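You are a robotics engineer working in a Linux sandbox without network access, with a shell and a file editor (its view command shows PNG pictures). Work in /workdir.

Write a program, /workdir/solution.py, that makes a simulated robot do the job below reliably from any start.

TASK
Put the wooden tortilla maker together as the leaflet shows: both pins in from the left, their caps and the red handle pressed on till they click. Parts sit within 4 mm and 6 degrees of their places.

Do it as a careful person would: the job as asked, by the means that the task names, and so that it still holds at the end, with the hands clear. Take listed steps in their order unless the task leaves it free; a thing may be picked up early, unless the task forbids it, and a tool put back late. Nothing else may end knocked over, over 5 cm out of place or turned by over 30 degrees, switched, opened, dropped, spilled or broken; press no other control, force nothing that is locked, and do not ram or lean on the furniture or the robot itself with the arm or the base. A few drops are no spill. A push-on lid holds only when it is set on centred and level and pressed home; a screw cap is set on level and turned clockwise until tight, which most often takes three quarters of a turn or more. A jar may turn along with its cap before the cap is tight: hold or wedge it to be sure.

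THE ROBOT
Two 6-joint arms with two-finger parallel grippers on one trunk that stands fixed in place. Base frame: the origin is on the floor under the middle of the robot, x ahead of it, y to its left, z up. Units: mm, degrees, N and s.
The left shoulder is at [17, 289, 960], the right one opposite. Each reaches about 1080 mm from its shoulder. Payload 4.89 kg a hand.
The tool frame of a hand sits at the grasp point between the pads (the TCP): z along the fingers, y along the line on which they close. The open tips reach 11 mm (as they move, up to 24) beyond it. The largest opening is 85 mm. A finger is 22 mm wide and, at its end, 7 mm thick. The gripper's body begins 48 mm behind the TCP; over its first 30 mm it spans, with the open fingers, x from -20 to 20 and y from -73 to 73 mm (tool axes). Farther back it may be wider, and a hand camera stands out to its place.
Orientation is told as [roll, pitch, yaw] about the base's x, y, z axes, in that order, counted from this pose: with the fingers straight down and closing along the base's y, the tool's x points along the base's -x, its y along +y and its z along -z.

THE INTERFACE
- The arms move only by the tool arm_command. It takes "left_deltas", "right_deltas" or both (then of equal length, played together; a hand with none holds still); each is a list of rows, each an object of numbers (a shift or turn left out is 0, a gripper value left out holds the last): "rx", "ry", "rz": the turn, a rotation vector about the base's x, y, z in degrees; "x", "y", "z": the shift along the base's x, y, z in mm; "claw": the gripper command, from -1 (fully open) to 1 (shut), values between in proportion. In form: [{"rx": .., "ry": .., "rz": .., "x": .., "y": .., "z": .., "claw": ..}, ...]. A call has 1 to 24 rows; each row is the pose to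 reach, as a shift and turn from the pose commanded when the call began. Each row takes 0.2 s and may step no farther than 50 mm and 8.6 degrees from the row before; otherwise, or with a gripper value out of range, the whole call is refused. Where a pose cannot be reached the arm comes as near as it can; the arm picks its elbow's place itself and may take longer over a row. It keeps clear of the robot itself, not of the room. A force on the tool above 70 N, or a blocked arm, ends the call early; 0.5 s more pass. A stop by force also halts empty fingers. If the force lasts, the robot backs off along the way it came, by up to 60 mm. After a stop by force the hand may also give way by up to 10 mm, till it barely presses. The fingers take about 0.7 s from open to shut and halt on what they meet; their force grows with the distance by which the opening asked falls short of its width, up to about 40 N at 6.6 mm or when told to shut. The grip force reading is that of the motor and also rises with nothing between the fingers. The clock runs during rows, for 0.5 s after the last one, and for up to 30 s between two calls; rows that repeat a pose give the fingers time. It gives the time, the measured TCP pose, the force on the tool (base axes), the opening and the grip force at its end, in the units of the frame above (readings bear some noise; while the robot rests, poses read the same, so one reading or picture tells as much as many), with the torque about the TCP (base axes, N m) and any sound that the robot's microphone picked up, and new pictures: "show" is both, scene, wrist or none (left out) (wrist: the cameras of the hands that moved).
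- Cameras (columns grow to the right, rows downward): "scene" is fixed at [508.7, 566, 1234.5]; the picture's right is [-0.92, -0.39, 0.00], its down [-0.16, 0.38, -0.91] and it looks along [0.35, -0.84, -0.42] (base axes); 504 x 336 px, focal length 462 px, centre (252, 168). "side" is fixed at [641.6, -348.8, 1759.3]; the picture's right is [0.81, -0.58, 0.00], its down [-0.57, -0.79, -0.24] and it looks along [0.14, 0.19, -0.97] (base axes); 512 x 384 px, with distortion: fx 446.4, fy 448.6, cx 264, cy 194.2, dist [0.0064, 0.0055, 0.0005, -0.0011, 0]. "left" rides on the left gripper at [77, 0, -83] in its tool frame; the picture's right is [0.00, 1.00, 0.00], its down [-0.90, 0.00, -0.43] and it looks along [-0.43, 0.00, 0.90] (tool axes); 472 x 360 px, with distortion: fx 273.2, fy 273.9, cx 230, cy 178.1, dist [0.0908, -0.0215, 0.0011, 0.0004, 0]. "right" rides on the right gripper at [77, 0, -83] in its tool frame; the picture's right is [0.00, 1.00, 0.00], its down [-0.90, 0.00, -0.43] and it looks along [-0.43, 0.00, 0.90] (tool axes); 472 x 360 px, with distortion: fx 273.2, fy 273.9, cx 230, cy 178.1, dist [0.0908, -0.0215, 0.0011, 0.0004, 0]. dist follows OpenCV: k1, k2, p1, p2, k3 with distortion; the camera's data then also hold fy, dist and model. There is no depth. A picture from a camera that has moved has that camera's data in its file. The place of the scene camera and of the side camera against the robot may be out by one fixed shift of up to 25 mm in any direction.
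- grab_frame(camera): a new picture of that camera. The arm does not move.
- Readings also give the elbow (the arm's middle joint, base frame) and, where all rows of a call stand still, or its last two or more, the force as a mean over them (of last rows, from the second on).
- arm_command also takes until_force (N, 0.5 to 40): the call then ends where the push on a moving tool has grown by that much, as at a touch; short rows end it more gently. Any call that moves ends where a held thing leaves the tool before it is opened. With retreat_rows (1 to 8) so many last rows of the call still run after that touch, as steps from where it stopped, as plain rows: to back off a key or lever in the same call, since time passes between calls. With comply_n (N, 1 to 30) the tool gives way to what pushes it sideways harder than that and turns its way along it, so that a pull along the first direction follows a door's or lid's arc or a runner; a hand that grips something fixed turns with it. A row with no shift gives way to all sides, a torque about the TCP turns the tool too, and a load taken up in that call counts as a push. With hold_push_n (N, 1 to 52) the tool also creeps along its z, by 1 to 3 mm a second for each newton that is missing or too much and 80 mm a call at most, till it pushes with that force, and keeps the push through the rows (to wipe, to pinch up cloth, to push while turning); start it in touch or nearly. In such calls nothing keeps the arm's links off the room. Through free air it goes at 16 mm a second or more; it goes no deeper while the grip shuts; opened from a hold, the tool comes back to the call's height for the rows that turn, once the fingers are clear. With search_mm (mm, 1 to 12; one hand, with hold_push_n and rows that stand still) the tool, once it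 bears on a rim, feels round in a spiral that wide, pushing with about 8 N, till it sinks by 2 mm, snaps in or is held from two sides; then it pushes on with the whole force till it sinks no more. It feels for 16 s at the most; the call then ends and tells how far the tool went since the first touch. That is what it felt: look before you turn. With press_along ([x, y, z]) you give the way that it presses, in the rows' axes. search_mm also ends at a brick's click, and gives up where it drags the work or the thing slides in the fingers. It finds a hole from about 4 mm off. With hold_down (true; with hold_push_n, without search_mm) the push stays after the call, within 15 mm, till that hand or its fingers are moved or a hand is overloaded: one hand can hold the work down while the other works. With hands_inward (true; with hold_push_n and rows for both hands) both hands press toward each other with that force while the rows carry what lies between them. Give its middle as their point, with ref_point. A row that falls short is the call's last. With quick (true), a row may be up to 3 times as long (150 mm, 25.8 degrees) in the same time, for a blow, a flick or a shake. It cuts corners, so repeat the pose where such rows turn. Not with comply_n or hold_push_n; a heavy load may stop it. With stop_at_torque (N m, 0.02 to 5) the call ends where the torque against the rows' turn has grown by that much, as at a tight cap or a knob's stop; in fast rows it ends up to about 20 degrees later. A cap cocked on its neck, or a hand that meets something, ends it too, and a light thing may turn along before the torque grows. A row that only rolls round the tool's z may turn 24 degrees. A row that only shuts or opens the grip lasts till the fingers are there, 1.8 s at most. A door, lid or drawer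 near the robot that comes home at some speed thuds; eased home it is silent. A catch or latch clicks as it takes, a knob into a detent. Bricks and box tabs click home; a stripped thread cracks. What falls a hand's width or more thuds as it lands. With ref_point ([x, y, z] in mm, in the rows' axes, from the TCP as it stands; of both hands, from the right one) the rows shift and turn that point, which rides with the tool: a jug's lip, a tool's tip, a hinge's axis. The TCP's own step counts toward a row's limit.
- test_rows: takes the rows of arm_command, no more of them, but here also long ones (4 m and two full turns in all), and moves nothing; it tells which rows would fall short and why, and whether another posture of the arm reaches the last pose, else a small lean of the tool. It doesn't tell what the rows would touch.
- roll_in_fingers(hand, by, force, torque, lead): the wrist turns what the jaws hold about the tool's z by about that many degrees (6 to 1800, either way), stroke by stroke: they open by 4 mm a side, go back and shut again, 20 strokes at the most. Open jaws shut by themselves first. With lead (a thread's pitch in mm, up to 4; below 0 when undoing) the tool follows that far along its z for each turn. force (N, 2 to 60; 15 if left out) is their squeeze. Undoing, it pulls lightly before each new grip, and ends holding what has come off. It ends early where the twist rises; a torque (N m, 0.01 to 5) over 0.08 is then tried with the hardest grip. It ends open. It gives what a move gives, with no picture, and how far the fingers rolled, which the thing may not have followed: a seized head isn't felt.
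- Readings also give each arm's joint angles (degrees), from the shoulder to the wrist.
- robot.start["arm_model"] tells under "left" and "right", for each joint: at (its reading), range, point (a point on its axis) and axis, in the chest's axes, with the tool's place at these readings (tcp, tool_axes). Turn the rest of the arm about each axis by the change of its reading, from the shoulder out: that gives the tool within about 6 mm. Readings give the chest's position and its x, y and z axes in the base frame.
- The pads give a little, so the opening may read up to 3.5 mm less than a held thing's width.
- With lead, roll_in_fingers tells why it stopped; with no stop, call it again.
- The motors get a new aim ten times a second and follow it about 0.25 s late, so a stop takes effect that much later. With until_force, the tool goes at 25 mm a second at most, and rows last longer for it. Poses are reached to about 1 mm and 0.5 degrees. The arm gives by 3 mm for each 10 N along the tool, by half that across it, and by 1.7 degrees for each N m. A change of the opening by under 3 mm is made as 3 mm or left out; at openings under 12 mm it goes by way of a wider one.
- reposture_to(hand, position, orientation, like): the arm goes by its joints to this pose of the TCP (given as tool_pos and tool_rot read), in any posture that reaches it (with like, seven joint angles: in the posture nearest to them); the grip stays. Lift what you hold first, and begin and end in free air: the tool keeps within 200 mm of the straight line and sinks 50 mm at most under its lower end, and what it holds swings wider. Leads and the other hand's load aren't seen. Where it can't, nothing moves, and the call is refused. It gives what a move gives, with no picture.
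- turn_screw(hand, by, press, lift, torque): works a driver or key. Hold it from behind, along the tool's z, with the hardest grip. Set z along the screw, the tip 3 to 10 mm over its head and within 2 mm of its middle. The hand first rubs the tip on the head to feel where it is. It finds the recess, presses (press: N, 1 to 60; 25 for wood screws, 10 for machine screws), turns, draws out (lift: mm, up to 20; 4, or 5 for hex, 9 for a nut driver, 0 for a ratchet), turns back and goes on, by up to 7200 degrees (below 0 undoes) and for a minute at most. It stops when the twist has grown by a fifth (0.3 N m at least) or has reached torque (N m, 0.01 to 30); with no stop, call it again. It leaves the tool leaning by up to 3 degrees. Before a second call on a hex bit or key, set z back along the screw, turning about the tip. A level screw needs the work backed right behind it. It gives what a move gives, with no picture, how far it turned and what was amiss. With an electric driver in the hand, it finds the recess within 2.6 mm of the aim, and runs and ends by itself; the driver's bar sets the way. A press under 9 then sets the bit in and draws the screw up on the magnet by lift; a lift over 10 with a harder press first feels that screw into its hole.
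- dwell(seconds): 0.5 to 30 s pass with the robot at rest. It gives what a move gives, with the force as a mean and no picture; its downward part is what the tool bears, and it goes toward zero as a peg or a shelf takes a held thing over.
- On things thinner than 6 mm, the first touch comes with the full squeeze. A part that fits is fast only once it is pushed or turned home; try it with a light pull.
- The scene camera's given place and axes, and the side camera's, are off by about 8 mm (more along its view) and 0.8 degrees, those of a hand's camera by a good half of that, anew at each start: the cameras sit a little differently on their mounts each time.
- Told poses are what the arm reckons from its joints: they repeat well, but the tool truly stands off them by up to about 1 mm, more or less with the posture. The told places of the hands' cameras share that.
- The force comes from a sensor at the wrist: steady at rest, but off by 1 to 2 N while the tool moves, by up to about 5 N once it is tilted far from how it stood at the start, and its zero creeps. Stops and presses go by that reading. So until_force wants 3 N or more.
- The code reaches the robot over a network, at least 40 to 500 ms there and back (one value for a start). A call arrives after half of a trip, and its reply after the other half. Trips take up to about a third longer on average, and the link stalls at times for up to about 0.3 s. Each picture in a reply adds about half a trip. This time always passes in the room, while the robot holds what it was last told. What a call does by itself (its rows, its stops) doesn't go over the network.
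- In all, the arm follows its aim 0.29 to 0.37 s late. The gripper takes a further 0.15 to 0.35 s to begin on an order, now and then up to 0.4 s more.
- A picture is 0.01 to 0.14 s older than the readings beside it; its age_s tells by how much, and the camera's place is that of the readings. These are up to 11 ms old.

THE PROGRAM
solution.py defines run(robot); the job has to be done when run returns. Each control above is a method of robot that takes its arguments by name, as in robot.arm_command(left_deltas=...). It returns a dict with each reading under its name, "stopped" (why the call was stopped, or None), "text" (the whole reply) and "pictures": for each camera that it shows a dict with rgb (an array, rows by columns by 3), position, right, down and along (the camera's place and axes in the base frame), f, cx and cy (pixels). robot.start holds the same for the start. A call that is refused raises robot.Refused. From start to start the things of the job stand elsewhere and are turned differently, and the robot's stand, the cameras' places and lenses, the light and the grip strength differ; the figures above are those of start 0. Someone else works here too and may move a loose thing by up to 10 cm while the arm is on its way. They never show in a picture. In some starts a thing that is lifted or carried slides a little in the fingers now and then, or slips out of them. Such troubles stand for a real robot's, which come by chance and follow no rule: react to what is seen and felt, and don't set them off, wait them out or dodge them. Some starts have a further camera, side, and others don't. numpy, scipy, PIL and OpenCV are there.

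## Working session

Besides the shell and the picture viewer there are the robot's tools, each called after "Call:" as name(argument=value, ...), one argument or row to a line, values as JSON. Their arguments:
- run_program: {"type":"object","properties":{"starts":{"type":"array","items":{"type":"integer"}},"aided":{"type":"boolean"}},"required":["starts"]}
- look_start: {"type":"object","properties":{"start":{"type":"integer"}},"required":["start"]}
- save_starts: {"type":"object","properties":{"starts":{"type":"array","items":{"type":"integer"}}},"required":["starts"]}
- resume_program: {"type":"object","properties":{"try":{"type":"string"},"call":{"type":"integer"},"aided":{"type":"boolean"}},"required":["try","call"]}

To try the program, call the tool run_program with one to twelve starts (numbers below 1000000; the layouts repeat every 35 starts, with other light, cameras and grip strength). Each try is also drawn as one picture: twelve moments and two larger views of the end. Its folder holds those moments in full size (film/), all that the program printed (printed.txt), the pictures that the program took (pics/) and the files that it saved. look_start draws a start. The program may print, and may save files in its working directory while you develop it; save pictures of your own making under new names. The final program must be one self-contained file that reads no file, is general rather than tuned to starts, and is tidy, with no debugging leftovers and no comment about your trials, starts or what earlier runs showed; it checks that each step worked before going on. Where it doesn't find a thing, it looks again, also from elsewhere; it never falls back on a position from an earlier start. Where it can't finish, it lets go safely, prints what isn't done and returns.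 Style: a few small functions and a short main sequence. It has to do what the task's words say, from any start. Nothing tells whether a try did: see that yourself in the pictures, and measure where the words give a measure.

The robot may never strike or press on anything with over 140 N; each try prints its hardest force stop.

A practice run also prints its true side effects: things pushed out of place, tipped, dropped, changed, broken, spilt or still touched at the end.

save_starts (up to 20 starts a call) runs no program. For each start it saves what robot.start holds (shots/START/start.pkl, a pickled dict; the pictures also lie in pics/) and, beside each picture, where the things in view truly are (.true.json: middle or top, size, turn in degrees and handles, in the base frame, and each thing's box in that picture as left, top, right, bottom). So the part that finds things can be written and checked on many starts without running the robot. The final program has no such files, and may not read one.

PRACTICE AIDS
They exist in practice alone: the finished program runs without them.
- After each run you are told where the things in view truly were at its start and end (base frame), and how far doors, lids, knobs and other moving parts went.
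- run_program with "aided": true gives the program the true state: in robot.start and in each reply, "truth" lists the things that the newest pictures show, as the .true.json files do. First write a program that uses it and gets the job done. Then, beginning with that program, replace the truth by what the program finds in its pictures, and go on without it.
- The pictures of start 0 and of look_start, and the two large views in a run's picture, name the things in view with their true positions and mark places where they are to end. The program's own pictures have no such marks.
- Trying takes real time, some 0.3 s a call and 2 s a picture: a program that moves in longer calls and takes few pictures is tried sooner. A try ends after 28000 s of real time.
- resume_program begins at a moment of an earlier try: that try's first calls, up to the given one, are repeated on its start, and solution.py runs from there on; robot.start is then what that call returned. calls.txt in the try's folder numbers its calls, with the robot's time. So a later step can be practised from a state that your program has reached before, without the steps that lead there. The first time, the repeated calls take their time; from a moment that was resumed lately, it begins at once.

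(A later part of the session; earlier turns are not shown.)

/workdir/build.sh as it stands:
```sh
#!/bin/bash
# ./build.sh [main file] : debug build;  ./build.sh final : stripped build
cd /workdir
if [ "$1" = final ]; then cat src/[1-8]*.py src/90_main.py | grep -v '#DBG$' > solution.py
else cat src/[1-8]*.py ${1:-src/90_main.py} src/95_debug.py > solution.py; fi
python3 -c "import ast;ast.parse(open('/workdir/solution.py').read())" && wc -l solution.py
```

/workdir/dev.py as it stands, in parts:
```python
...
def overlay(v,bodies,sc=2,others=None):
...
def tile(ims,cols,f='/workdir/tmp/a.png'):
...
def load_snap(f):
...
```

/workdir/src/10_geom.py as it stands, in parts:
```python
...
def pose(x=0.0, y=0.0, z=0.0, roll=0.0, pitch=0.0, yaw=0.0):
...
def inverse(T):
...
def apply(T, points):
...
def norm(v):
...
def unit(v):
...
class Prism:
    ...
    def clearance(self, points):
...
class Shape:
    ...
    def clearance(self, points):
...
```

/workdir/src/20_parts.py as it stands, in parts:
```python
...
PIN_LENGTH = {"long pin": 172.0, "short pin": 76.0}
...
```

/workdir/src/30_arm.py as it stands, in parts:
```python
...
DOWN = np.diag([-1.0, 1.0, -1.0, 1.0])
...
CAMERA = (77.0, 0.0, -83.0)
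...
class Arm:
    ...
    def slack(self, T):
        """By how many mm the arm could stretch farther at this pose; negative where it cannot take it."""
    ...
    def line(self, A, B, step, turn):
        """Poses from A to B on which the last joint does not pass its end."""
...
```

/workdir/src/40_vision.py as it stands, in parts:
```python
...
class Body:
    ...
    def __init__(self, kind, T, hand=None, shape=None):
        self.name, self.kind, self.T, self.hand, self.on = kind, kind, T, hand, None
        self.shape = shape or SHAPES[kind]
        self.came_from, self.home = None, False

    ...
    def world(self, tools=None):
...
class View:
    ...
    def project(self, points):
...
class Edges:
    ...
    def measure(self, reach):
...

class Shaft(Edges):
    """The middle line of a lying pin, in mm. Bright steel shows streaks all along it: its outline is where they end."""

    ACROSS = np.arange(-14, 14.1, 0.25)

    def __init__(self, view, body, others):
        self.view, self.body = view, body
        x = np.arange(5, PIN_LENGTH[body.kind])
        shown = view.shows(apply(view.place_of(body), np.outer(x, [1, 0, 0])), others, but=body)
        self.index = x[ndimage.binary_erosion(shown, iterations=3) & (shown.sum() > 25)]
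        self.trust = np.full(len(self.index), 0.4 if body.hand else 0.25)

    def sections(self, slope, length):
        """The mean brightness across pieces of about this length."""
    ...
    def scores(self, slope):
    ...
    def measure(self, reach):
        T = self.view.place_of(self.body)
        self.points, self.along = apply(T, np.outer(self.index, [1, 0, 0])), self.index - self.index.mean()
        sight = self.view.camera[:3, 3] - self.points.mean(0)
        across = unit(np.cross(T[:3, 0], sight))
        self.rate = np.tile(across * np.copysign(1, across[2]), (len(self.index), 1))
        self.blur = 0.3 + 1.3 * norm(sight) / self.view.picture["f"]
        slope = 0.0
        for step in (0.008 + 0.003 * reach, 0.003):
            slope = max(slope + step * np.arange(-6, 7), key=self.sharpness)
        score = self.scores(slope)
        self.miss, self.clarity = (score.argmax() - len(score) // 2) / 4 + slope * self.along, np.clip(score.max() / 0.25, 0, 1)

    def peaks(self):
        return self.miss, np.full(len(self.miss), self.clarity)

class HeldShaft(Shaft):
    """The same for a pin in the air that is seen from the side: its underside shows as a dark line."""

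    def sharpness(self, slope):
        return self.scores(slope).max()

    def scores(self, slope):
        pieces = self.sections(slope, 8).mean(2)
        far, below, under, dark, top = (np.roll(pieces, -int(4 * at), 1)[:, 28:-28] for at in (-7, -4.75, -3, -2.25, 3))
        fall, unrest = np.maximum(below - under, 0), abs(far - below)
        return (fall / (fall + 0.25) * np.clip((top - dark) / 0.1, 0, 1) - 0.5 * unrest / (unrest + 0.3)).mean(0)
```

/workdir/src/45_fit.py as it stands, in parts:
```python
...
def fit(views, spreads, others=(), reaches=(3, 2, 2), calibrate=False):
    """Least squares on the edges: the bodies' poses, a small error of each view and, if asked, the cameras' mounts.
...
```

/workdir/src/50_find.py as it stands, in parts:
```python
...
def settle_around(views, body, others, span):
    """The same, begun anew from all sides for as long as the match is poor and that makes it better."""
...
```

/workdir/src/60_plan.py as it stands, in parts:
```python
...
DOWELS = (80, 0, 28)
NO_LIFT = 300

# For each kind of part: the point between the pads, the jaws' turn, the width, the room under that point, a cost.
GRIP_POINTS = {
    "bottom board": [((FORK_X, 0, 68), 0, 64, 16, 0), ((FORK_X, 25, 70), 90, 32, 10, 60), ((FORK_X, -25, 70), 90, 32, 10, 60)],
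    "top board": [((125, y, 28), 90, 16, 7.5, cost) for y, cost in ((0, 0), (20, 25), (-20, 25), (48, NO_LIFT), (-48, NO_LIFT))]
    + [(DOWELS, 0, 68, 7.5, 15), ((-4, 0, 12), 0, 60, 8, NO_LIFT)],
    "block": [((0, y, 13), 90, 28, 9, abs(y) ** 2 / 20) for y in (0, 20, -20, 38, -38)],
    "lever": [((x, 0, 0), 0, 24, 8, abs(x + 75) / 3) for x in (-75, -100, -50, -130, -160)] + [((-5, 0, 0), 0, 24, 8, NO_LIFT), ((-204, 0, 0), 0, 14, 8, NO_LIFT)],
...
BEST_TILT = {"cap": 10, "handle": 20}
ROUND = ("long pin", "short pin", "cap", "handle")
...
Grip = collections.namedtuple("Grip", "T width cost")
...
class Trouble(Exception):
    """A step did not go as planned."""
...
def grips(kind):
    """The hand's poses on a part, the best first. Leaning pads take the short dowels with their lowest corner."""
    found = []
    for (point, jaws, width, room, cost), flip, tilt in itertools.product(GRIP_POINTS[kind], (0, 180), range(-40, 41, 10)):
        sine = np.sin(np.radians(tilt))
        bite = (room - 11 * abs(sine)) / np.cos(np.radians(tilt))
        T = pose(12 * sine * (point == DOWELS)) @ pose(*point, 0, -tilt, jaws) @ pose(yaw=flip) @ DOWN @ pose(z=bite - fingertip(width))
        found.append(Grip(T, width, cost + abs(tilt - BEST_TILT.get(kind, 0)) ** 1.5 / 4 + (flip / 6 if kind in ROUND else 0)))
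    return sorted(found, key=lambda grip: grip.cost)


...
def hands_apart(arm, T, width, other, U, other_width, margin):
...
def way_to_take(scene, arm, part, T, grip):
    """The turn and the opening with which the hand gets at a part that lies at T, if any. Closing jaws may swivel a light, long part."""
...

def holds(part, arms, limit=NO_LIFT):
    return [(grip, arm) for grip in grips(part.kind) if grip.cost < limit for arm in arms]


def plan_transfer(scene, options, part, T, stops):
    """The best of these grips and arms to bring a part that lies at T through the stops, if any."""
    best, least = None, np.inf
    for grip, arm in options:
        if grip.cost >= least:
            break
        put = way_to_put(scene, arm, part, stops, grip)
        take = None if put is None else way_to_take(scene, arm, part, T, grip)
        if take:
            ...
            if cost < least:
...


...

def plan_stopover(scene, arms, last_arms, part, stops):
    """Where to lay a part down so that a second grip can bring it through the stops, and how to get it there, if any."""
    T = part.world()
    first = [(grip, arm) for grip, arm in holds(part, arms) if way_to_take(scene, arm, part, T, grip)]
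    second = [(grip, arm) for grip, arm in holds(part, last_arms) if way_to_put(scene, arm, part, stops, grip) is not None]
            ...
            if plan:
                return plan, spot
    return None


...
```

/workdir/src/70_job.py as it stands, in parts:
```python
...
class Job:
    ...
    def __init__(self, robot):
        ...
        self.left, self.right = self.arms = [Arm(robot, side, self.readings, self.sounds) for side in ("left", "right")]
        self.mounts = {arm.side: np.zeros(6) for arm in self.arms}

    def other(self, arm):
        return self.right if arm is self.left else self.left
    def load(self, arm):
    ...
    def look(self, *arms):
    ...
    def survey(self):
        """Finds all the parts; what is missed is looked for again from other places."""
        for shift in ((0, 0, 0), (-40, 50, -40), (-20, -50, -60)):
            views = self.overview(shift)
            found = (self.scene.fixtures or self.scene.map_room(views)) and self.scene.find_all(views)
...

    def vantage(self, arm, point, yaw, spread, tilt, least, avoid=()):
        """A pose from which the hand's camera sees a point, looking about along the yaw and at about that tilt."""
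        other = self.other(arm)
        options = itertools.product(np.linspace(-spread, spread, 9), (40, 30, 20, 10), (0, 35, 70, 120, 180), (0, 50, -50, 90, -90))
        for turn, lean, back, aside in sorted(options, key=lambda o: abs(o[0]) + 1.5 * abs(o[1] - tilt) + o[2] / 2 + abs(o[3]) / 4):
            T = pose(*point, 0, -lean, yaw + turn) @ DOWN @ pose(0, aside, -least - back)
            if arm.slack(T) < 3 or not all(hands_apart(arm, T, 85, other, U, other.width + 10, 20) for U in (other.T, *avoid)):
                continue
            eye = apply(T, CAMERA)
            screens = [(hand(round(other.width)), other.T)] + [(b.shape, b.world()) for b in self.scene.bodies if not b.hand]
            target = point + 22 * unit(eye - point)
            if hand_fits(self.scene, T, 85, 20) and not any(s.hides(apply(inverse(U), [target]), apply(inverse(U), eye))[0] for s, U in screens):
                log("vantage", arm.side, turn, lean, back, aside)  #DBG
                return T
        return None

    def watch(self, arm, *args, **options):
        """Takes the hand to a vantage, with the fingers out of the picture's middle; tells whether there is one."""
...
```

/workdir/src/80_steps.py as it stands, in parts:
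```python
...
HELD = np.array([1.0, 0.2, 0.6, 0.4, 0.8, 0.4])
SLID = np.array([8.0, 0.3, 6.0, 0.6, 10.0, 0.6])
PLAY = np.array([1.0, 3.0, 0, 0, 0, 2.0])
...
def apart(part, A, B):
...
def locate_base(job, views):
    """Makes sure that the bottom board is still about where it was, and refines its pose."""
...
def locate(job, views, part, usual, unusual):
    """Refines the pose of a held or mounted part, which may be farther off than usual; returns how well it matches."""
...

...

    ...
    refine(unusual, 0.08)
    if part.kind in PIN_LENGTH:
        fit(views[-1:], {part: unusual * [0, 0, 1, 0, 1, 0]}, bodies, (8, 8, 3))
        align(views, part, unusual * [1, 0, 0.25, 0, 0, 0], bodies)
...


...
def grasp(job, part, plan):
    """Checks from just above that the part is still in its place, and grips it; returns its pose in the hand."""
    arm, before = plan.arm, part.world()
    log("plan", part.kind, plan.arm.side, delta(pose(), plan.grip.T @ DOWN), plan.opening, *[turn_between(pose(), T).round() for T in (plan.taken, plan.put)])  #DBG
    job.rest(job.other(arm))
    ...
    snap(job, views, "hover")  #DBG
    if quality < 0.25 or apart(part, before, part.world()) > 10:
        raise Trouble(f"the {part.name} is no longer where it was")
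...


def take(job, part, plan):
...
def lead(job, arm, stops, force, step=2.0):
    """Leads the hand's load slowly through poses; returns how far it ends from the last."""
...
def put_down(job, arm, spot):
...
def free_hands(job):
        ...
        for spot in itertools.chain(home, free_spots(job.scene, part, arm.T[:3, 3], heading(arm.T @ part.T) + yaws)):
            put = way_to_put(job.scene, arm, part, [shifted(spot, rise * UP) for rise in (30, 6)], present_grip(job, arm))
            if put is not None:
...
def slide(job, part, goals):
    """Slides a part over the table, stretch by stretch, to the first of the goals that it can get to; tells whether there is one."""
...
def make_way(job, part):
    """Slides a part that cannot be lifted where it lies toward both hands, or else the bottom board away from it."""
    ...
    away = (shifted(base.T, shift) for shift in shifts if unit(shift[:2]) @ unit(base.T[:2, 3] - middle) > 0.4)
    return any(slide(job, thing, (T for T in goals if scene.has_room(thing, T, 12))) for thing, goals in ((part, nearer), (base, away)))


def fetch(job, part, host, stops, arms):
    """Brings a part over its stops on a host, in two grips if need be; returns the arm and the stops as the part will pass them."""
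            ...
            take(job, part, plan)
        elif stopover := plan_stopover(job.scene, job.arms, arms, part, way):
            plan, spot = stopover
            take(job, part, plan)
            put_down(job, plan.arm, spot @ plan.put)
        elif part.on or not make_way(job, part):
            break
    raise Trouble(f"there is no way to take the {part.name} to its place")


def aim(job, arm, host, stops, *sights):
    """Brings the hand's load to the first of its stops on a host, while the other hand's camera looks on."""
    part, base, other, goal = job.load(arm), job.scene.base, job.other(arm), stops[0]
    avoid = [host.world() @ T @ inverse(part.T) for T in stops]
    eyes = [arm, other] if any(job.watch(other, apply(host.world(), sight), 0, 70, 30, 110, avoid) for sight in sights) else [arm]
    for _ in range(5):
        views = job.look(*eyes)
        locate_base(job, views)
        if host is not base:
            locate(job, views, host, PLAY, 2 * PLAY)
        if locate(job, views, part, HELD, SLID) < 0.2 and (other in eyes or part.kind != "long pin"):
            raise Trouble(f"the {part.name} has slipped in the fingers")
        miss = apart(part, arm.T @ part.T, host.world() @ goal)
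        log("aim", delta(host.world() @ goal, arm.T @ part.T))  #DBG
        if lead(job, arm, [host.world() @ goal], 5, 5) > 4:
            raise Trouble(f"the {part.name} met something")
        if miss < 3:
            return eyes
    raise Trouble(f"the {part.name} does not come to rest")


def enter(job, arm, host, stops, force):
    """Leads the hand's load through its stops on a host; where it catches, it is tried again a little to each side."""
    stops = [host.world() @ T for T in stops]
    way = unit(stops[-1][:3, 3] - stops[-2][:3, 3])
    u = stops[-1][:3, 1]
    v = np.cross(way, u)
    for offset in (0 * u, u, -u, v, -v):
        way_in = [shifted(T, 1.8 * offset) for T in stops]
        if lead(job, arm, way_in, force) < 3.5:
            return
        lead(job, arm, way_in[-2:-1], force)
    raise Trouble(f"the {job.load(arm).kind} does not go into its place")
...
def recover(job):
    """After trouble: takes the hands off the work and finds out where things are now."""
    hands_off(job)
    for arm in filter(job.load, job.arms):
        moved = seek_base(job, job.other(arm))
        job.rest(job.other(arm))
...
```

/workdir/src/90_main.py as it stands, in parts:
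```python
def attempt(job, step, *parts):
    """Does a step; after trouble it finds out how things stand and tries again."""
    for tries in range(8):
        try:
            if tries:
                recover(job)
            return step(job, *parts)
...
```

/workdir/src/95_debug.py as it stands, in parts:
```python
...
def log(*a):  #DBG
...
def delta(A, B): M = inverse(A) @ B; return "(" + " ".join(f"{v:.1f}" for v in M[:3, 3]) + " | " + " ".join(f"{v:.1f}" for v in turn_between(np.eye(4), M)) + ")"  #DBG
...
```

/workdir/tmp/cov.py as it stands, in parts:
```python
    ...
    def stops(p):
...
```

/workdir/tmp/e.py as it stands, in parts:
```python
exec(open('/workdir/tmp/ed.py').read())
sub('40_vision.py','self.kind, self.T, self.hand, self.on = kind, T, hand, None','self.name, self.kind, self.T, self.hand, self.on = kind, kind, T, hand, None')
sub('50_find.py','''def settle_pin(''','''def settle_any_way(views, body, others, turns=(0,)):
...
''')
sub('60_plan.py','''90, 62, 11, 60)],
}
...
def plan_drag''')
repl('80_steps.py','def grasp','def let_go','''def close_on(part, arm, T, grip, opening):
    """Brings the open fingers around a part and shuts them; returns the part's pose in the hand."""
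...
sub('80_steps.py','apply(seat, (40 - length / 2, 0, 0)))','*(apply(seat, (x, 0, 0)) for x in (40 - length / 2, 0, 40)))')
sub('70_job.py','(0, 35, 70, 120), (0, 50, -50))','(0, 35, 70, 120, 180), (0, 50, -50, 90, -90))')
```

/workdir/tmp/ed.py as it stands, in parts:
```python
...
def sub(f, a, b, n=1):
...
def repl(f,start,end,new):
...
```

```bash
cd /workdir && cat > tmp/hp2.py <<'E'
exec(open('/workdir/dev.py').read())
ims=[]
for f in sys.argv[1:]:
    V,P,tr=load_snap('/workdir/runs/'+f+'_hover.pkl');v=V[0]
    b=[p for p in P if p.kind=='short pin'][0]
    s=Shaft(v,b,P);s.measure(2);print(f,s.miss[[0,-1]],s.clarity, s.scores(0)[::3].round(2))
    u,w=v.project(apply(b.world(),(30,0,0))).astype(int)
    o=overlay(v,[b],3,P);ims.append(o[max(0,3*(w-70)):3*(w+70),3*(u-50):3*(u+50)])
tile(ims,4)
E
python3 tmp/hp2.py 026_start48/s025 028_start51/s025 028_start54/s025 028_start59/s026 028_start52/s029 026_start39/s026 028_start69/s028 028_start60/s042
```

```text
026_start48/s025 [6.26 5.74] 0.6653168209618138 [-0.02 -0.08 -0.1  -0.12 -0.08  0.02  0.09  0.07 -0.03 -0.05  0.01  0.03  0.02  0.04  0.08  0.14  0.18]
028_start51/s025 [4.95 4.05] 0.3875998729659663 [-0.07 -0.03  0.01 -0.03 -0.04 -0.08 -0.06  0.04  0.11  0.04  0.01  0.02  0.07  0.09  0.09  0.1   0.09]
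028_start54/s025 [6.64 5.36] 0.8419099944974144 [-0.05 -0.11 -0.13 -0.16 -0.14 -0.06  0.    0.05  0.03 -0.05 -0.06 -0.03  0.06  0.11  0.16  0.2   0.25]
028_start59/s026 [-6.35 -5.65] 0.9136351119606726 [ 0.23  0.2   0.12  0.05  0.04  0.02 -0.    0.    0.14  0.18  0.07 -0.01 -0.07 -0.09 -0.11 -0.01  0.09]
028_start52/s029 [0. 0.] 0.9728787618779366 [ 0.06  0.03  0.1   0.16  0.04 -0.06 -0.07  0.13  0.24  0.13 -0.06 -0.21 -0.21 -0.08  0.02 -0.04 -0.05]
026_start39/s026 [-0.19  0.19] 1.0 [ 0.23  0.06 -0.07 -0.09 -0.09 -0.08 -0.    0.16  0.33  0.24  0.06 -0.02 -0.08 -0.07 -0.    0.07  0.11]
028_start69/s028 [-4.15 -4.35] 0.701516927081731 [ 0.05  0.11  0.16  0.16  0.05 -0.09 -0.09 -0.04  0.06  0.05  0.05  0.03 -0.04 -0.04 -0.    0.03  0.05]
028_start60/s042 [-6.64 -5.36] 0.954270152939904 [ 0.23  0.17  0.08  0.06  0.18  0.17  0.1   0.03  0.07  0.15  0.14  0.04 -0.1  -0.24 -0.23 -0.1  -0.05]
```

View /workdir/tmp/a.png

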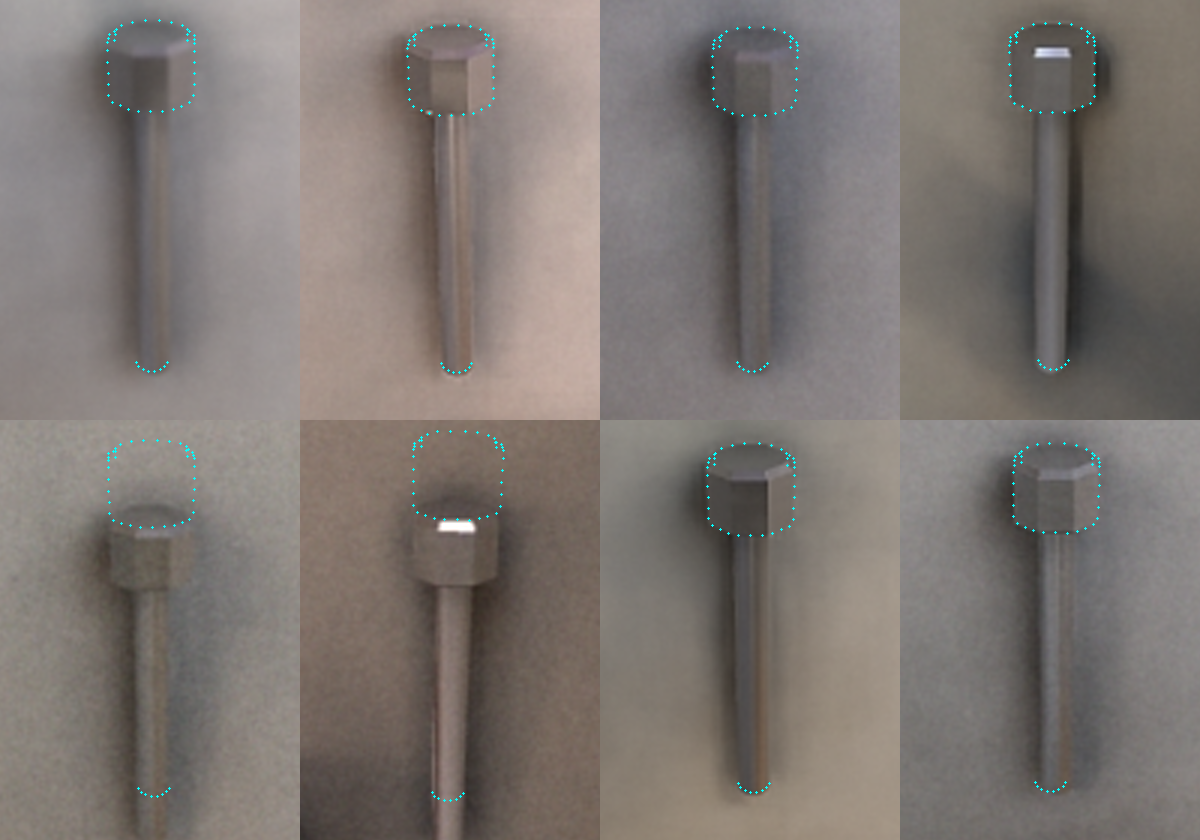

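```bash
cd /workdir && cp -r src tmp/src_ctx7_start && cat tmp/ed.py && cat pt.sh mk.sh && cat tmp/cov.py && cat mock.py
```

```text
import sys
def sub(f, a, b, n=1):
    p='/workdir/src/'+f; s=open(p).read()
    assert s.count(a)>=1 and (n==0 or s.count(a)==n), (f, a, s.count(a))
    open(p,'w').write(s.replace(a,b))
def repl(f,start,end,new):
    p='/workdir/src/'+f;s=open(p).read();a=s.index(start);b=s.index(end,a+1) if end else len(s);open(p,'w').write(s[:a]+new+s[b:])
cd /workdir; (python3 tmp/pt.py 0 $@ > tmp/o1.txt 2>&1 & python3 tmp/pt.py 1 $@ > tmp/o2.txt 2>&1; wait); cat tmp/o1.txt tmp/o2.txt | sed 's/_start/_/; s/0\./\./g'
cd /workdir; (timeout 560 python3 mock.py $1 $(seq 0 2 34) > tmp/o1.txt 2>&1 & timeout 560 python3 mock.py $1 $(seq 1 2 34) > tmp/o2.txt 2>&1; wait); cat tmp/o1.txt tmp/o2.txt | grep -v 'put together' | sed -E 's/ drag \([^)]*\)//g' | grep -vE '^[0-9]+ [0-9] [0-9]+s [0-9]+( [a-z][a-z][LR]| NOVIEW)*$' | sed 's/, /,/g' | grep -v '^Stopped' | cut -c1-200 | head -8
cat tmp/o1.txt tmp/o2.txt | grep -c 'put together'
# how often has the planner no way after a part was moved?
import sys;a=sys.argv[1:];sys.argv=sys.argv[:1]
exec(open('/workdir/mock.py').read())
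rng=np.random.default_rng(int(a[0]));cnt=collections.Counter();bad=[]
for n in range(int(a[0]),35,2):
    job=setup(n);S=job.scene;base,top,lever,handle,block,c1,c2,lp,sp=S.parts
    if abs(heading(base.T))>90: continue
    def stops(p):
        if p in(top,lever): return [SEATS[p.kind]@T for T in WAYS_DOWN[p.kind]],job.arms
        if p is block: s=SEATS['top board']@SEATS['block'];return [shifted(s,22*UP),s],job.arms
        if p in(lp,sp): s=SEATS[p.kind];l=PIN_LENGTH[p.kind];return [s@pose(-l-20),s@pose(42-l)],[job.left]
        if p is handle: s=SEATS['lever']@SEATS['handle'];return [s@pose(-33),s],[job.right]
        s=far_side_of(SEATS['long pin'])@pose(-9);return [s@pose(-18),s],[job.right]
    for p in (top,lp,c1,block,lever,sp,handle):
        T0=p.T;st,arms=stops(p)
        if p in(lp,lever):
            try: bring_within_reach(job,lp if p is lp else sp)
            except Trouble as e: print(n,e)
        way=[base.T@T for T in st];way=[shifted(way[0],40*UP)]+way;k=0
        for _ in range(60):
            r,w=rng.uniform(30,100),rng.uniform(0,6.28);m=p.shape.middle
            T=shifted(T0@pose(*m,yaw=rng.uniform(-20,20))@pose(*-m),(r*np.cos(w),r*np.sin(w),0));T=lying(p.kind,*T[:2,3],heading(T))
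            if not S.has_room(p,T,8): continue
            p.T=T;k+=1;cnt[p.kind]+=1
            if not plan_transfer(S,holds(p,arms),p,T,way):
                try: ok=plan_stopover(S,job.arms,arms,p,way)
                except Trouble: ok=None
                if not ok and 'plan_tug' in globals(): ok=plan_tug(S,job.arms,p);cnt['tug']+=bool(ok)
                if not ok: cnt['no '+p.kind]+=1;bad.append((n,p.kind,*apply(T,m)[:2].round().astype(int).tolist(),round(heading(T)),round(S.gap(p.shape,T,[p]))))
            if k==6: break
        p.T=st[-1] if p in(top,block,lever) else pose(z=-200);p.on=base
print(dict(cnt));print(bad)
# kinematic dry run of the whole program on the true layouts: mock.py [-v] layouts...
exec(open('/workdir/dev.py').read())
exec(open('/workdir/src/90_main.py').read())
import traceback
V='-v' in sys.argv; L=[]
STATE={'calls':0}
def log(*a):
    if V: print(*a)
    if a[0] in('TROUBLE','drag'): L.append(' '.join(map(str,a[:2])))
    if a[0]=='plan': L.append(a[1][:2]+a[2][0].upper())
def snap(*a):pass
def checkpoint(*a):pass
def note(*a):pass
class R:
    Refused=KeyError
    def __init__(s,n):
        s.start=pickle.load(open(f'shots/{n}/start.pkl','rb'));s.r={k:v for k,v in s.start.items() if k!='pictures'};s.t=0
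    def arm_command(s,**o):
        job=STATE['job'];s.r['stopped']=None;s.r['heard']='snap' if 'left_deltas' in o and 'right_deltas' in o and 'show' not in o else None
        for a in job.arms:
            rows=o.get(a.side+'_deltas')
            if not rows: continue
            s.t+=len(rows)*.2+.9;prev=np.zeros(6);T0=a.T
            for w in rows:
                v=np.array([w.get(k,0) for k in('x','y','z','rx','ry','rz')])
                assert norm(v[:3]-prev[:3])<50 and norm(turn_between(twist(prev),twist(v)))<8.6,'step';prev=v
                T=pose(*(T0[:3,3]+v[:3]))@twist(np.r_[0,0,0,v[3:]])@shifted(T0,-T0[:3,3])
                if a.slack(T)<-12 or a.slack(T)==-1: L.append(f'REACH{a.slack(T):.0f}:'+'/'.join(f.name for f in traceback.extract_stack()[-6:-3]))
            if o.get('until_force')==3: T=shifted(T0,v[:3]*6/14);s.r['stopped']='uf'
            if o.get('until_force')==10 and rows[-1] is w and len(rows)<=24:
                f=sys._getframe(4).f_locals;d=(job.right.T@f['backing']-T@f['finger'])[:3,3]@f['way']-2*f['seat'][1,3]-HEAD
                if d<0: T=shifted(T,d*f['way']);s.r['stopped']='uf'
            s.r[a.side+'_tool_pos']=list(T[:3,3]);s.r[a.side+'_tool_rot']=list(Rotation.from_matrix((T@DOWN)[:3,:3]).as_euler('xyz',degrees=True))
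            if 'claw' in w:
                f=sys._getframe(3);s.r[a.side+'_gripper_width']=f.f_locals['grip'].width if w['claw']==1 and f.f_code.co_name=='close_on' else (1-w['claw'])*42.5
        return dict(s.r)
Job.look=lambda s,*a:[None]
def survey_(s): s.overview()
Job.survey=survey_
_v=Job.vantage
def vant(s,arm,*a,**k):
    T=_v(s,arm,*a,**k)
    if T is None: L.append('NOVIEW')
    return T
Job.vantage=vant
settle=settle_any_way=settle_around=locate=match=lambda *a,**k:1
locate_base=lambda *a:None
seek_base=lambda *a:0
def things(n):
    out={}
    for f in glob.glob(f'shots/{n}/pics/*.true.json'):
        for t in json.load(open(f))['things']: out[t['name'],tuple(t['centre'])]=t
    return list(out.values())
def setup(n):
    job=STATE['job']=Job(R(n));S=job.scene;th=things(n);B=true_bodies(th)
    for p in S.parts:
        b=next(b for b in B if b.kind==p.kind);B.remove(b);p.T=lying(p.kind,*b.T[:2,3],heading(b.T))
    S.edge=600 if min(p.T[0,3] for p in S.parts)<680 else 650
    for t in th:
        if 'tape' in t['name']: a,b,_=np.array(t['size'])/2+5;S.fixtures.append(Body('clutter',pose(*t['centre'][:2],740,yaw=t['yaw']),shape=Shape([box(-a,a,-b,b,0,65)],spacing=10)))
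        if 'leaflet' in t['name']: S.fixtures.append(Body('leaflet',pose(*t['centre'][:2],740,yaw=t['yaw']+90)@pose(-100),shape=Shape([Prism(1,-245,245,[(-10,0),(130,290),(300,290),(300,0)])],spacing=15)))
    kinds=[b.kind for b in S.fixtures];P=np.concatenate([apply(p.T,p.shape.corners) for p in S.parts])
    if 'clutter' not in kinds: S.fixtures.append(Body('clutter',pose(z=740),shape=Shape([box(S.edge+50,1100,max(100,P[:,1].max()+30),300,0,65)],spacing=10)))
    if 'leaflet' not in kinds: S.fixtures.append(Body('leaflet',pose(P[P[:,1]>-420,0].max()+30,-170,740),shape=Shape([Prism(1,-245,245,[(-10,0),(130,290),(300,290),(300,0)])],spacing=15)))
    if '-t' in sys.argv:
        for p in S.parts:
            if p.name in UPRIGHT: k='tipped '+p.name;p.becomes(k,lying(k,*p.T[:2,3],heading(p.T)))
    return job
if __name__=='__main__':
  for n in [int(a) for a in sys.argv[1:] if a[0]!='-']:
    job=setup(n);L.clear();t0=time.time()
    import signal
    def boom(*a): raise TimeoutError('/'.join(f.name for f in traceback.extract_stack()[3:8]))
    signal.signal(signal.SIGALRM,boom);signal.alarm(40)
    try: STATE['restore']=lambda r:job;run(job.robot)
    except TimeoutError as e: L.append(f'TIMEOUT {e}')
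    signal.alarm(0)
    print(n,len(job.scene.fixtures),f'{time.time()-t0:.0f}s {job.robot.t:.0f}',*[k for k,_ in itertools.groupby(L)],flush=True)
```

```bash
cd /workdir && (bash pt.sh > tmp/pt_before.txt; tail -30 tmp/pt_before.txt; cat tmp/pt.py)
```

```text
021_36/s033_shortpin 0:.61(1,0,3) 1:.57(1,1,3) 2:.66(0,0,2) 3:.61(1,0,3) 4:.65(0,0,2)
021_50/s031_shortpin 2:.27(2,5,-6) 3:.60(-1,8,5)
025_44/s027_shortpin 1:.28(-6,-6,3)
025_53/s007_longpin 1:.66(-3,-2,-3) 4:.66(-3,-2,-3)
025_61/s015_longpin 0:.55(-2,0,3) 1:.50(-3,-0,3) 2:.49(-2,0,4) 3:.55(-2,0,4) 4:.48(-2,0,4)
ok .83 90 q ok [.56 .61 .76] q bad [.56 .66] 36
021_36/s015_longpin 4:.77(7,-0,0)
021_36/s034_shortpin 0:.62(2,-1,4) 1:.65(2,-1,4) 2:.61(2,-1,4) 3:.58(1,6,8) 4:.63(2,-1,4)
021_44/s008_longpin 2:.81(6,-0,-0)
021_49/s026_shortpin 3:.62(-2,9,5)
021_50/s030_shortpin 2:.51(-2,12,7) 3:.44(-1,9,6)
025_42/s007_longpin 0:.86(-1,2,5) 1:.84(-2,2,5) 2:.84(-1,2,5) 3:.85(-2,2,5) 4:.85(-2,2,5)
025_53/s027_shortpin 2:.60(0,-2,-1) 3:.60(-0,-2,-1)
ok .81 90 q ok [.53 .59 .76] q bad [.63 .86] 33
# perturbation test of held-pin location
exec(open('/workdir/dev.py').read())
import types
def snap(*a):pass
for f in sys.argv[2:]: exec(open(f).read())
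F=[f for f in sorted(glob.glob('runs/02[145]_start*/s*pin.pkl'))];rng=np.random.default_rng(1);out=[];t0=time.time()
for f in F[int(sys.argv[1])::2]:
    V,P,tr=load_snap(f);p=next((b for b in P if b.hand),None)
    if p is None or len(V)<2: continue
    job=types.SimpleNamespace(scene=types.SimpleNamespace(base=P[0],bodies=P));L=PIN_LENGTH[p.kind];ref=p.T;tool=V[0].tools[p.hand]
    if p.kind=='long pin' and ('025_start42' in f or '025_start61' in f):
        t=next(t for t in tr if t['name']==p.kind);W=tool@p.T;c=apply(W,(79,0,0));ax=unit(W[:3,0]*[1,1,0])
        c=c+ax*((t['centre']-c)@ax);c[2]=t['centre'][2]
        ref=inverse(tool)@pose(*c,yaw=heading(W))@pose(pitch=t['tilt']-90)@pose(-79)
    res=[];B=P[0].T;E0=[v.error.copy() for v in V]
    for k in range(5):
        p.T=ref;P[0].T=B
        for v,e in zip(V,E0): v.error=e.copy()
        if k: vary(p,rng.uniform(-1,1,6)*[6,0,5,0,7,0])
        q=locate(job,V,p,HELD,SLID);M=inverse(ref)@p.T;tip=apply(M,(L,0,0))-(L,0,0);tilt=np.degrees(M[2,0])
        ok=norm(tip[1:])<1.6 and abs(tilt)<1.6 and abs(tip[0])<4;out.append((ok,q,k))
        if not ok: res.append(f'{k}:{q:.2f}({tip[0]:.0f},{tip[2]:.0f},{tilt:.0f})')
    if res: print(f[5:-4],*res)
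o=np.array(out);print('ok',o[:,0].mean().round(2),len(o),'q ok',np.percentile(o[o[:,0]>0,1],[0,10,50]),'q bad',np.percentile(np.r_[0,o[o[:,0]==0,1]],[50,100]),round(time.time()-t0))
```

```bash
cd /workdir && cat > tmp/e1.py <<'E'
exec(open('/workdir/tmp/ed.py').read())
sub('45_fit.py' if 'class Shaft' in open('/workdir/src/45_fit.py').read() else '40_vision.py',
'''        score = self.scores(slope)
        self.miss, self.clarity = (score.argmax() - len(score) // 2) / 4 + slope * self.along, np.clip(score.max() / 0.25, 0, 1)
''','''        score = self.scores(slope)
        offsets = (np.arange(len(score)) - len(score) // 2) / 4
        best = np.argmax(score * np.exp(-(offsets / (self.LEEWAY * reach)) ** 2))
        self.miss, self.clarity = offsets[best] + slope * self.along, np.clip(score[best] / 0.25, 0, 1)
''')
sub('40_vision.py','''    ACROSS = np.arange(-14, 14.1, 0.25)
''','''    ACROSS = np.arange(-14, 14.1, 0.25)
    LEEWAY = 1.8
''')
sub('40_vision.py','''its underside shows as a dark line."""

''','''its underside shows as a dark line."""

    LEEWAY = np.inf

''')
# survey and vantage vary
sub('70_job.py','''        self.mounts = {arm.side: np.zeros(6) for arm in self.arms}
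''','''        self.mounts = {arm.side: np.zeros(6) for arm in self.arms}
        self.survey_shifts, self.tries = itertools.cycle([(0, 0, 0), (-40, 50, -40), (-20, -50, -60)]), 0
''')
sub('70_job.py','''        for shift in ((0, 0, 0), (-40, 50, -40), (-20, -50, -60)):
''','''        for shift in itertools.islice(self.survey_shifts, 3):
''')
sub('70_job.py','''        """A pose from which the hand's camera sees a point, looking about along the yaw and at about that tilt."""
        other = self.other(arm)
''','''        """A pose from which the hand's camera sees a point from a new side, looking about along the yaw and at about that tilt."""
        other, present, liked = self.other(arm), unit(apply(arm.T, CAMERA) - point), spread * (0, 0.7, -0.7)[self.tries % 3]
''')
sub('70_job.py','''key=lambda o: abs(o[0]) + 1.5''','''key=lambda o: abs(o[0] - liked) + 1.5''')
sub('70_job.py','''            if arm.slack(T) < 3 or not all(hands_apart(arm, T, 85, other, U, other.width + 10, 20) for U in (other.T, *avoid)):
                continue
            eye = apply(T, CAMERA)
''','''            eye = apply(T, CAMERA)
            if arm.slack(T) < 3 or unit(eye - point) @ present > 0.97 * (1 + (norm(eye - apply(arm.T, CAMERA)) > 200)):
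                continue
            if not all(hands_apart(arm, T, 85, other, U, other.width + 10, 20) for U in (other.T, *avoid)):
                continue
''')
E
python3 tmp/e1.py; grep -n "def vantage" -A22 src/70_job.py
```

```text
94:    def vantage(self, arm, point, yaw, spread, tilt, least, avoid=()):
95-        """A pose from which the hand's camera sees a point from a new side, looking about along the yaw and at about that tilt."""
96-        other, present, liked = self.other(arm), unit(apply(arm.T, CAMERA) - point), spread * (0, 0.7, -0.7)[self.tries % 3]
97-        options = itertools.product(np.linspace(-spread, spread, 9), (40, 30, 20, 10), (0, 35, 70, 120, 180), (0, 50, -50, 90, -90))
98-        for turn, lean, back, aside in sorted(options, key=lambda o: abs(o[0] - liked) + 1.5 * abs(o[1] - tilt) + o[2] / 2 + abs(o[3]) / 4):
99-            T = pose(*point, 0, -lean, yaw + turn) @ DOWN @ pose(0, aside, -least - back)
100-            eye = apply(T, CAMERA)
101-            if arm.slack(T) < 3 or unit(eye - point) @ present > 0.97 * (1 + (norm(eye - apply(arm.T, CAMERA)) > 200)):
102-                continue
103-            if not all(hands_apart(arm, T, 85, other, U, other.width + 10, 20) for U in (other.T, *avoid)):
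104-                continue
105-            screens = [(hand(round(other.width)), other.T)] + [(b.shape, b.world()) for b in self.scene.bodies if not b.hand]
106-            target = point + 22 * unit(eye - point)
107-            if hand_fits(self.scene, T, 85, 20) and not any(s.hides(apply(inverse(U), [target]), apply(inverse(U), eye))[0] for s, U in screens):
108-                log("vantage", arm.side, turn, lean, back, aside)  #DBG
109-                return T
110-        return None
111-
112-    def watch(self, arm, *args, **options):
113-        """Takes the hand to a vantage, with the fingers out of the picture's middle; tells whether there is one."""
114-        T = self.vantage(arm, *args, **options)
115-        if T is not None:
116-            self.travel(arm, T)
```

```bash
cd /workdir && cat > tmp/e2.py <<'E'
exec(open('/workdir/tmp/ed.py').read())
repl('70_job.py','    def vantage','            screens =','''    def vantage(self, arm, point, yaw, spread, tilt, least, avoid=()):
        """A new pose from which the hand's camera sees a point, looking about along the yaw and at about that tilt."""
        other, liked = self.other(arm), spread * (0, 0.7, -0.7)[self.tries % 3]
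        options = itertools.product(np.linspace(-spread, spread, 9), (40, 30, 20, 10), (0, 35, 70, 120, 180), (0, 50, -50, 90, -90))
        for turn, lean, back, aside in sorted(options, key=lambda o: abs(o[0] - liked) + 1.5 * abs(o[1] - tilt) + o[2] / 2 + abs(o[3]) / 4):
            T = pose(*point, 0, -lean, yaw + turn) @ DOWN @ pose(0, aside, -least - back)
            eye = apply(T, CAMERA)
            if arm.slack(T) < 3 or norm(eye - apply(arm.T, CAMERA)) < 80:
                continue
            if not all(hands_apart(arm, T, 85, other, U, other.width + 10, 20) for U in (other.T, *avoid)):
                continue
''')
repl('80_steps.py','def aim(','def enter(','''def aim(job, arm, host, stops, *sights):
    """Brings the hand's load to the first of its stops on a host, while the other hand's camera looks on.

    A thin pin is easily mistaken for a line behind it: if it seems to have slid, it is looked at from a second place."""
    part, base, other, goal = job.load(arm), job.scene.base, job.other(arm), stops[0]
    avoid = [host.world() @ T @ inverse(part.T) for T in stops]

    def witness():
        return any(job.watch(other, apply(host.world(), sight), 0, 70, 30, 110, avoid) for sight in sights)

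    eyes = [arm, other] if witness() else [arm]
    for _ in range(5):
        views, held = job.look(*eyes), part.T
        locate_base(job, views)
        if host is not base:
            locate(job, views, host, PLAY, 2 * PLAY)
        quality = locate(job, views, part, HELD, SLID)
        if part.kind in PIN_LENGTH and apart(part, held, part.T) > 3 and witness():
            part.T = held
            quality = locate(job, views + job.look(other), part, HELD, SLID)
        if quality < 0.2 and (other in eyes or part.kind != "long pin"):
            raise Trouble(f"the {part.name} has slipped in the fingers")
        miss = apart(part, arm.T @ part.T, host.world() @ goal)
        log("aim", delta(host.world() @ goal, arm.T @ part.T))  #DBG
        if lead(job, arm, [host.world() @ goal], 5, 5) > 4:
            raise Trouble(f"the {part.name} met something")
        if miss < 3:
            return eyes
    raise Trouble(f"the {part.name} does not come to rest")


''')
sub('80_steps.py','''    if part.kind in PIN_LENGTH:
        fit(views[-1:], {part''','''    for view in views[1:] if part.kind in PIN_LENGTH else ():
        fit([view], {part''')
sub('80_steps.py','for rise in (30, 6)]','for rise in (30, 14)]')
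sub('90_main.py','''    for tries in range(8):
        try:
            if tries:
''','''    for job.tries in range(8):
        try:
            if job.tries:
''')
sub('60_plan.py','''        found.append(Grip(T, width, cost + abs(tilt - BEST_TILT.get(kind, 0)) ** 1.5 / 4 + (flip / 6 if kind in ROUND else 0)))
''','''        cost += abs(tilt - BEST_TILT.get(kind, 0)) ** 1.5 / 4 + flip / 6 * (kind in ROUND) + NO_LIFT * (point == DOWELS and abs(tilt) > 20)
        found.append(Grip(T, width, cost))
''')
sub('60_plan.py','Leaning pads take the short dowels with their lowest corner."""','Leaning pads take the short dowels with their lowest corner, which bears little."""')
E
python3 tmp/e2.py; python3 tmp/hp.py > tmp/hp_after.txt; awk '{print $2,$3,$4}' tmp/hp_after.txt | sort -k1,1 -k3,3n | awk '{printf "%s:%s ", substr($1,1,1), $3}'; echo; bash mk.sh; cat tmp/o1.txt tmp/o2.txt | grep -v together | sed -E 's/ drag \([^)]*\)/ D/g' | sort -n | cut -c1-90
```

```text
l:0.6 l:0.62 l:0.62 l:0.62 l:0.62 l:0.63 l:0.66 l:0.68 l:0.68 l:0.69 l:0.69 l:0.69 l:0.7 l:0.71 l:0.73 l:0.73 l:0.73 l:0.74 l:0.74 l:0.76 l:0.76 l:0.77 l:0.78 l:0.79 l:0.8 l:0.81 l:0.82 l:0.83 l:0.86 s:0.11 s:0.25 s:0.26 s:0.26 s:0.34 s:0.37 s:0.38 s:0.38 s:0.39 s:0.43 s:0.43 s:0.46 s:0.46 s:0.46 s:0.48 s:0.48 s:0.48 s:0.49 s:0.5 s:0.5 s:0.5 s:0.51 s:0.51 s:0.52 s:0.53 s:0.53 s:0.54 s:0.54 s:0.56 s:0.57 s:0.57 s:0.57 s:0.58 s:0.59 s:0.59 s:0.6 s:0.6 s:0.6 s:0.61 s:0.62 s:0.62 s:0.63 s:0.64 s:0.65 s:0.66 s:0.66 s:0.67 s:0.7 s:0.71 s:0.71 s:0.72 
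30 2 3s 239 TROUBLE there is no way to take the top board to its place
34
0 2 6s 597 toR loL caR blR D boR leR shR shL caR haR
Stopped because there is no way to take the top board to its place. Not done: the top boar
1 2 7s 622 toR loL caR blR D boR leR shR shL caR haR
2 2 7s 672 D boR D toR toL toR loL caR blR D boR leR shR shL caR haR
3 2 7s 627 toR loL caR blR D boR leR shR shL caR haR
4 2 6s 600 toR loL caR blR D boR leR shR shL caR haR
5 2 5s 598 toR loL caR blR D boR leR shR shL caR haR
6 2 9s 642 D toR D toL toR loL caR blR D boR leR shR shL caR haR
7 2 7s 621 toR loL caR blR D boR leR shR shL caR haR
8 2 5s 597 toR loL caR blR D boR leR shR shL caR haR
9 2 6s 599 toR loL caR blR D boR leR shR shL caR haR
10 2 6s 621 toL toR loL caR blR D boR leR shR shL caR haR
11 2 5s 593 toR loL caR blR D boR leR shR shL caR haR
12 2 6s 609 D toR loL caR blR D boR leR shR shL caR haR
13 2 6s 594 toR loL caR blR D boR leR shR shL caR haR
14 2 6s 599 toR loL caR blR D boR leR shR shL caR haR
15 2 8s 687 toL toR D boR loL caR blR D boR leR shR shL caR haR
16 2 6s 621 D toR loL caR blR D boR leR shR shL caR haR
17 2 6s 597 toR loL caR blR D boR leR shR shL caR haR
18 2 7s 628 toL toR loL caR blR D boR leR shR shL caR haR
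19 2 5s 605 toR loL caR blR D boR leR shR shL caR haR
20 2 6s 612 toR loL caR blR leR shR shL caR haR
21 2 5s 590 toR loL caR blR D boR leR shR shL caR haR
22 2 5s 590 toR loL caR blR D boR leR shR shL caR haR
23 2 5s 605 toR loL caR blR D boR leR shR shL caR haR
24 2 5s 584 toR loL caR blR leR shR shL caR haR
25 2 7s 610 D toR loL caR blR D boR leR shR shL caR haR
26 2 7s 674 toR NOVIEW D boR loL caR blR D boR leR shR shL caR haR
27 2 5s 605 toR loL caR blR D boR leR shR shL caR haR
28 2 6s 613 D toR loL caR blR D boR leR shR shL caR haR
29 2 6s 590 toR loL caR blR D boR leR shR shL caR haR
30 2 3s 239 TROUBLE there is no way to take the top board to its place
31 2 6s 622 toR loL caR blR D boR leR shR shL caR haR
32 2 7s 643 toR D boR loL caR blR D boR leR shR shL caR haR
33 2 7s 629 toR loL caR blR D boR leR shR shL caR haR
34 2 6s 655 toL toR D boR loL caR blR D boR leR shR shL caR haR
```

```bash
cd /workdir && cat > tmp/e3.py <<'E'
exec(open('/workdir/tmp/ed.py').read())
sub('60_plan.py','NO_LIFT = 300\n','WEAK, NO_LIFT = 200, 400\n')
sub('60_plan.py','NO_LIFT * (point == DOWELS','WEAK * (point == DOWELS')
repl('60_plan.py','def holds(','def plan_transfer','''def holds(part, arms, limit=WEAK):
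    """The grips up to a cost, but for the one with which the last attempt has failed."""
    return [(grip, arm) for grip in grips(part.kind) if grip.cost < limit and grip is not part.shunned for arm in arms]


''')
sub('60_plan.py','def plan_stopover(scene, arms, last_arms, part, stops):','def plan_stopover(scene, options, last_arms, part, stops):')
sub('60_plan.py','for grip, arm in holds(part, arms) if way_to_take(scene, arm, part, T, grip)]','for grip, arm in options if way_to_take(scene, arm, part, T, grip)]')
sub('40_vision.py','self.came_from, self.home = None, False','self.came_from, self.last_grip, self.shunned, self.home = None, None, None, False')
sub('80_steps.py','''    arm, before = plan.arm, part.world()
''','''    arm, before, part.last_grip = plan.arm, part.world(), plan.grip
''')
sub('80_steps.py','''finds out where things are now."""
''','''finds out where things are now."""
    for part in job.scene.parts:
        part.shunned, part.last_grip = part.last_grip if job.tries > 1 else None, None
''')
sub('80_steps.py','''        elif stopover := plan_stopover(job.scene, job.arms, arms, part, way):
            plan, spot = stopover
            take(job, part, plan)
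            put_down(job, plan.arm, spot @ plan.put)
        elif part.on or not make_way(job, part):
            break
''','''        elif not (stop_over(job, part, way, arms, WEAK) or make_way(job, part) or stop_over(job, part, way, arms, NO_LIFT)):
            break
''')
sub('80_steps.py','''def fetch(''','''def stop_over(job, part, way, arms, limit):
    """Lays a part down where one of the arms can take it for its way; tells whether there is such a place."""
    plan, spot = plan_stopover(job.scene, holds(part, job.arms, limit), arms, part, way)
    if plan:
        take(job, part, plan)
        put_down(job, plan.arm, spot @ plan.put)
    return bool(plan)


def fetch(''')
sub('60_plan.py','''                return plan, spot
    return None
''','''                return plan, spot
    return None, None
''')
sub('80_steps.py','    return any(slide(job, thing,','    return not part.on and any(slide(job, thing,')
sub('80_steps.py','    for _ in range(5):\n        way =','    for _ in range(6):\n        way =')
E
python3 tmp/e3.py; sed -i 's/ok=plan_stopover(S,job.arms,arms,p,way)/ok=plan_stopover(S,holds(p,job.arms,NO_LIFT),arms,p,way)[0]/' tmp/cov.py; python3 - <<'E'
exec(open('/workdir/dev.py').read())
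for k in GRIP_POINTS: print(k,[round(g.cost) for g in grips(k) if 150<g.cost<410][::2])
E
python3 mock.py 30 2 26
```

```text
bottom board []
top board [256, 256, 278, 278, 400, 400, 400, 408, 408, 408, 408, 408, 408]
block []
lever [400, 400, 408, 408, 408, 408]
long pin []
short pin []
cap [153]
handle [153, 161, 176, 206]
tipped block []
tipped lever []
tipped cap []
The tortilla maker is put together.
30 2 8s 638 toR drag (930.0 -280.0 740.0 | 0.0 0.0 0.0) boR loL caR blR drag (830.0 -140.0 740.0 | 0.0 0.0 -0.0) boR leR shR shL caR haR
The tortilla maker is put together.
2 2 8s 675 drag (896.4 -217.0 740.0 | 0.0 0.0 -7.0) boR drag (1046.5 -34.2 740.0 | -0.0 -0.0 -179.0) toR toL toR loL caR blR drag (830.0 -140.0 740.0 | 0.0 0.0 0.0) boR leR shR shL caR haR
The tortilla maker is put together.
26 2 7s 674 toR NOVIEW drag (870.0 -200.0 740.0 | 0.0 0.0 -0.0) boR loL caR blR drag (830.0 -140.0 740.0 | 0.0 0.0 -0.0) boR leR shR shL caR haR
```

```bash
cd /workdir && cat > tmp/hp3.py <<'E'
exec(open('/workdir/dev.py').read())
rng=np.random.default_rng(0);A=[];Pq=[]
for f in pickle.load(open('tmp/hoverpins.pkl','rb')):
    V,P,tr=load_snap(f);v=V[0];aimp=apply(v.tools[v.side],(0,0,85))
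    b=min((p for p in P if not p.hand),key=lambda p:p.shape.clearance(apply(inverse(p.world()),[aimp]))[0])
    if b.kind!='short pin' or b.on: continue
    T=b.T
    if '52/s029' in f or '39/s026' in f: T=T@pose(14)
    if '44/s024' in f: continue
    for k in range(3):
        b.T=T@pose(*rng.uniform(-2.5,2.5,2),yaw=rng.uniform(-2,2));q=settle_around(V,b,P,5);Pq.append((q,apart(b,T,b.T)))
        if Pq[-1][1]>4: print(f[14:],np.array(Pq[-1]))
    for s in (1,-1):
        b.T=T@pose(0,s*rng.uniform(22,45));q=settle_around(V,b,P,5)
        if apart(b,T,b.T)>8: A.append(q)
print('absent',np.percentile(A,[50,90,97,100]),'present',np.percentile(Pq,[0,3,10,50,97],axis=0).T)
E
python3 tmp/hp3.py
```

```text
026_start37/s033_hover.pkl [0.51 4.67]
026_start38/s025_hover.pkl [ 0.5  14.86]
026_start38/s026_hover.pkl [0.43 6.73]
026_start46/s027_hover.pkl [0.48 6.01]
026_start46/s027_hover.pkl [0.49 4.26]
026_start48/s025_hover.pkl [0.24 6.26]
026_start48/s029_hover.pkl [0.26 5.58]
028_start54/s024_hover.pkl [ 0.35 19.37]
absent [0.19 0.32 0.38 0.39] present [[0.24 0.27 0.38 0.54 0.71]
 [0.01 0.02 0.04 0.25 5.81]]
```

```bash
cd /workdir && python3 - <<'E'
exec(open('/workdir/tmp/ed.py').read())
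sub('80_steps.py','if quality < 0.25 or apart(part, before','if quality < 0.22 or apart(part, before')
E
./build.sh
```

```text
1873 solution.py
```

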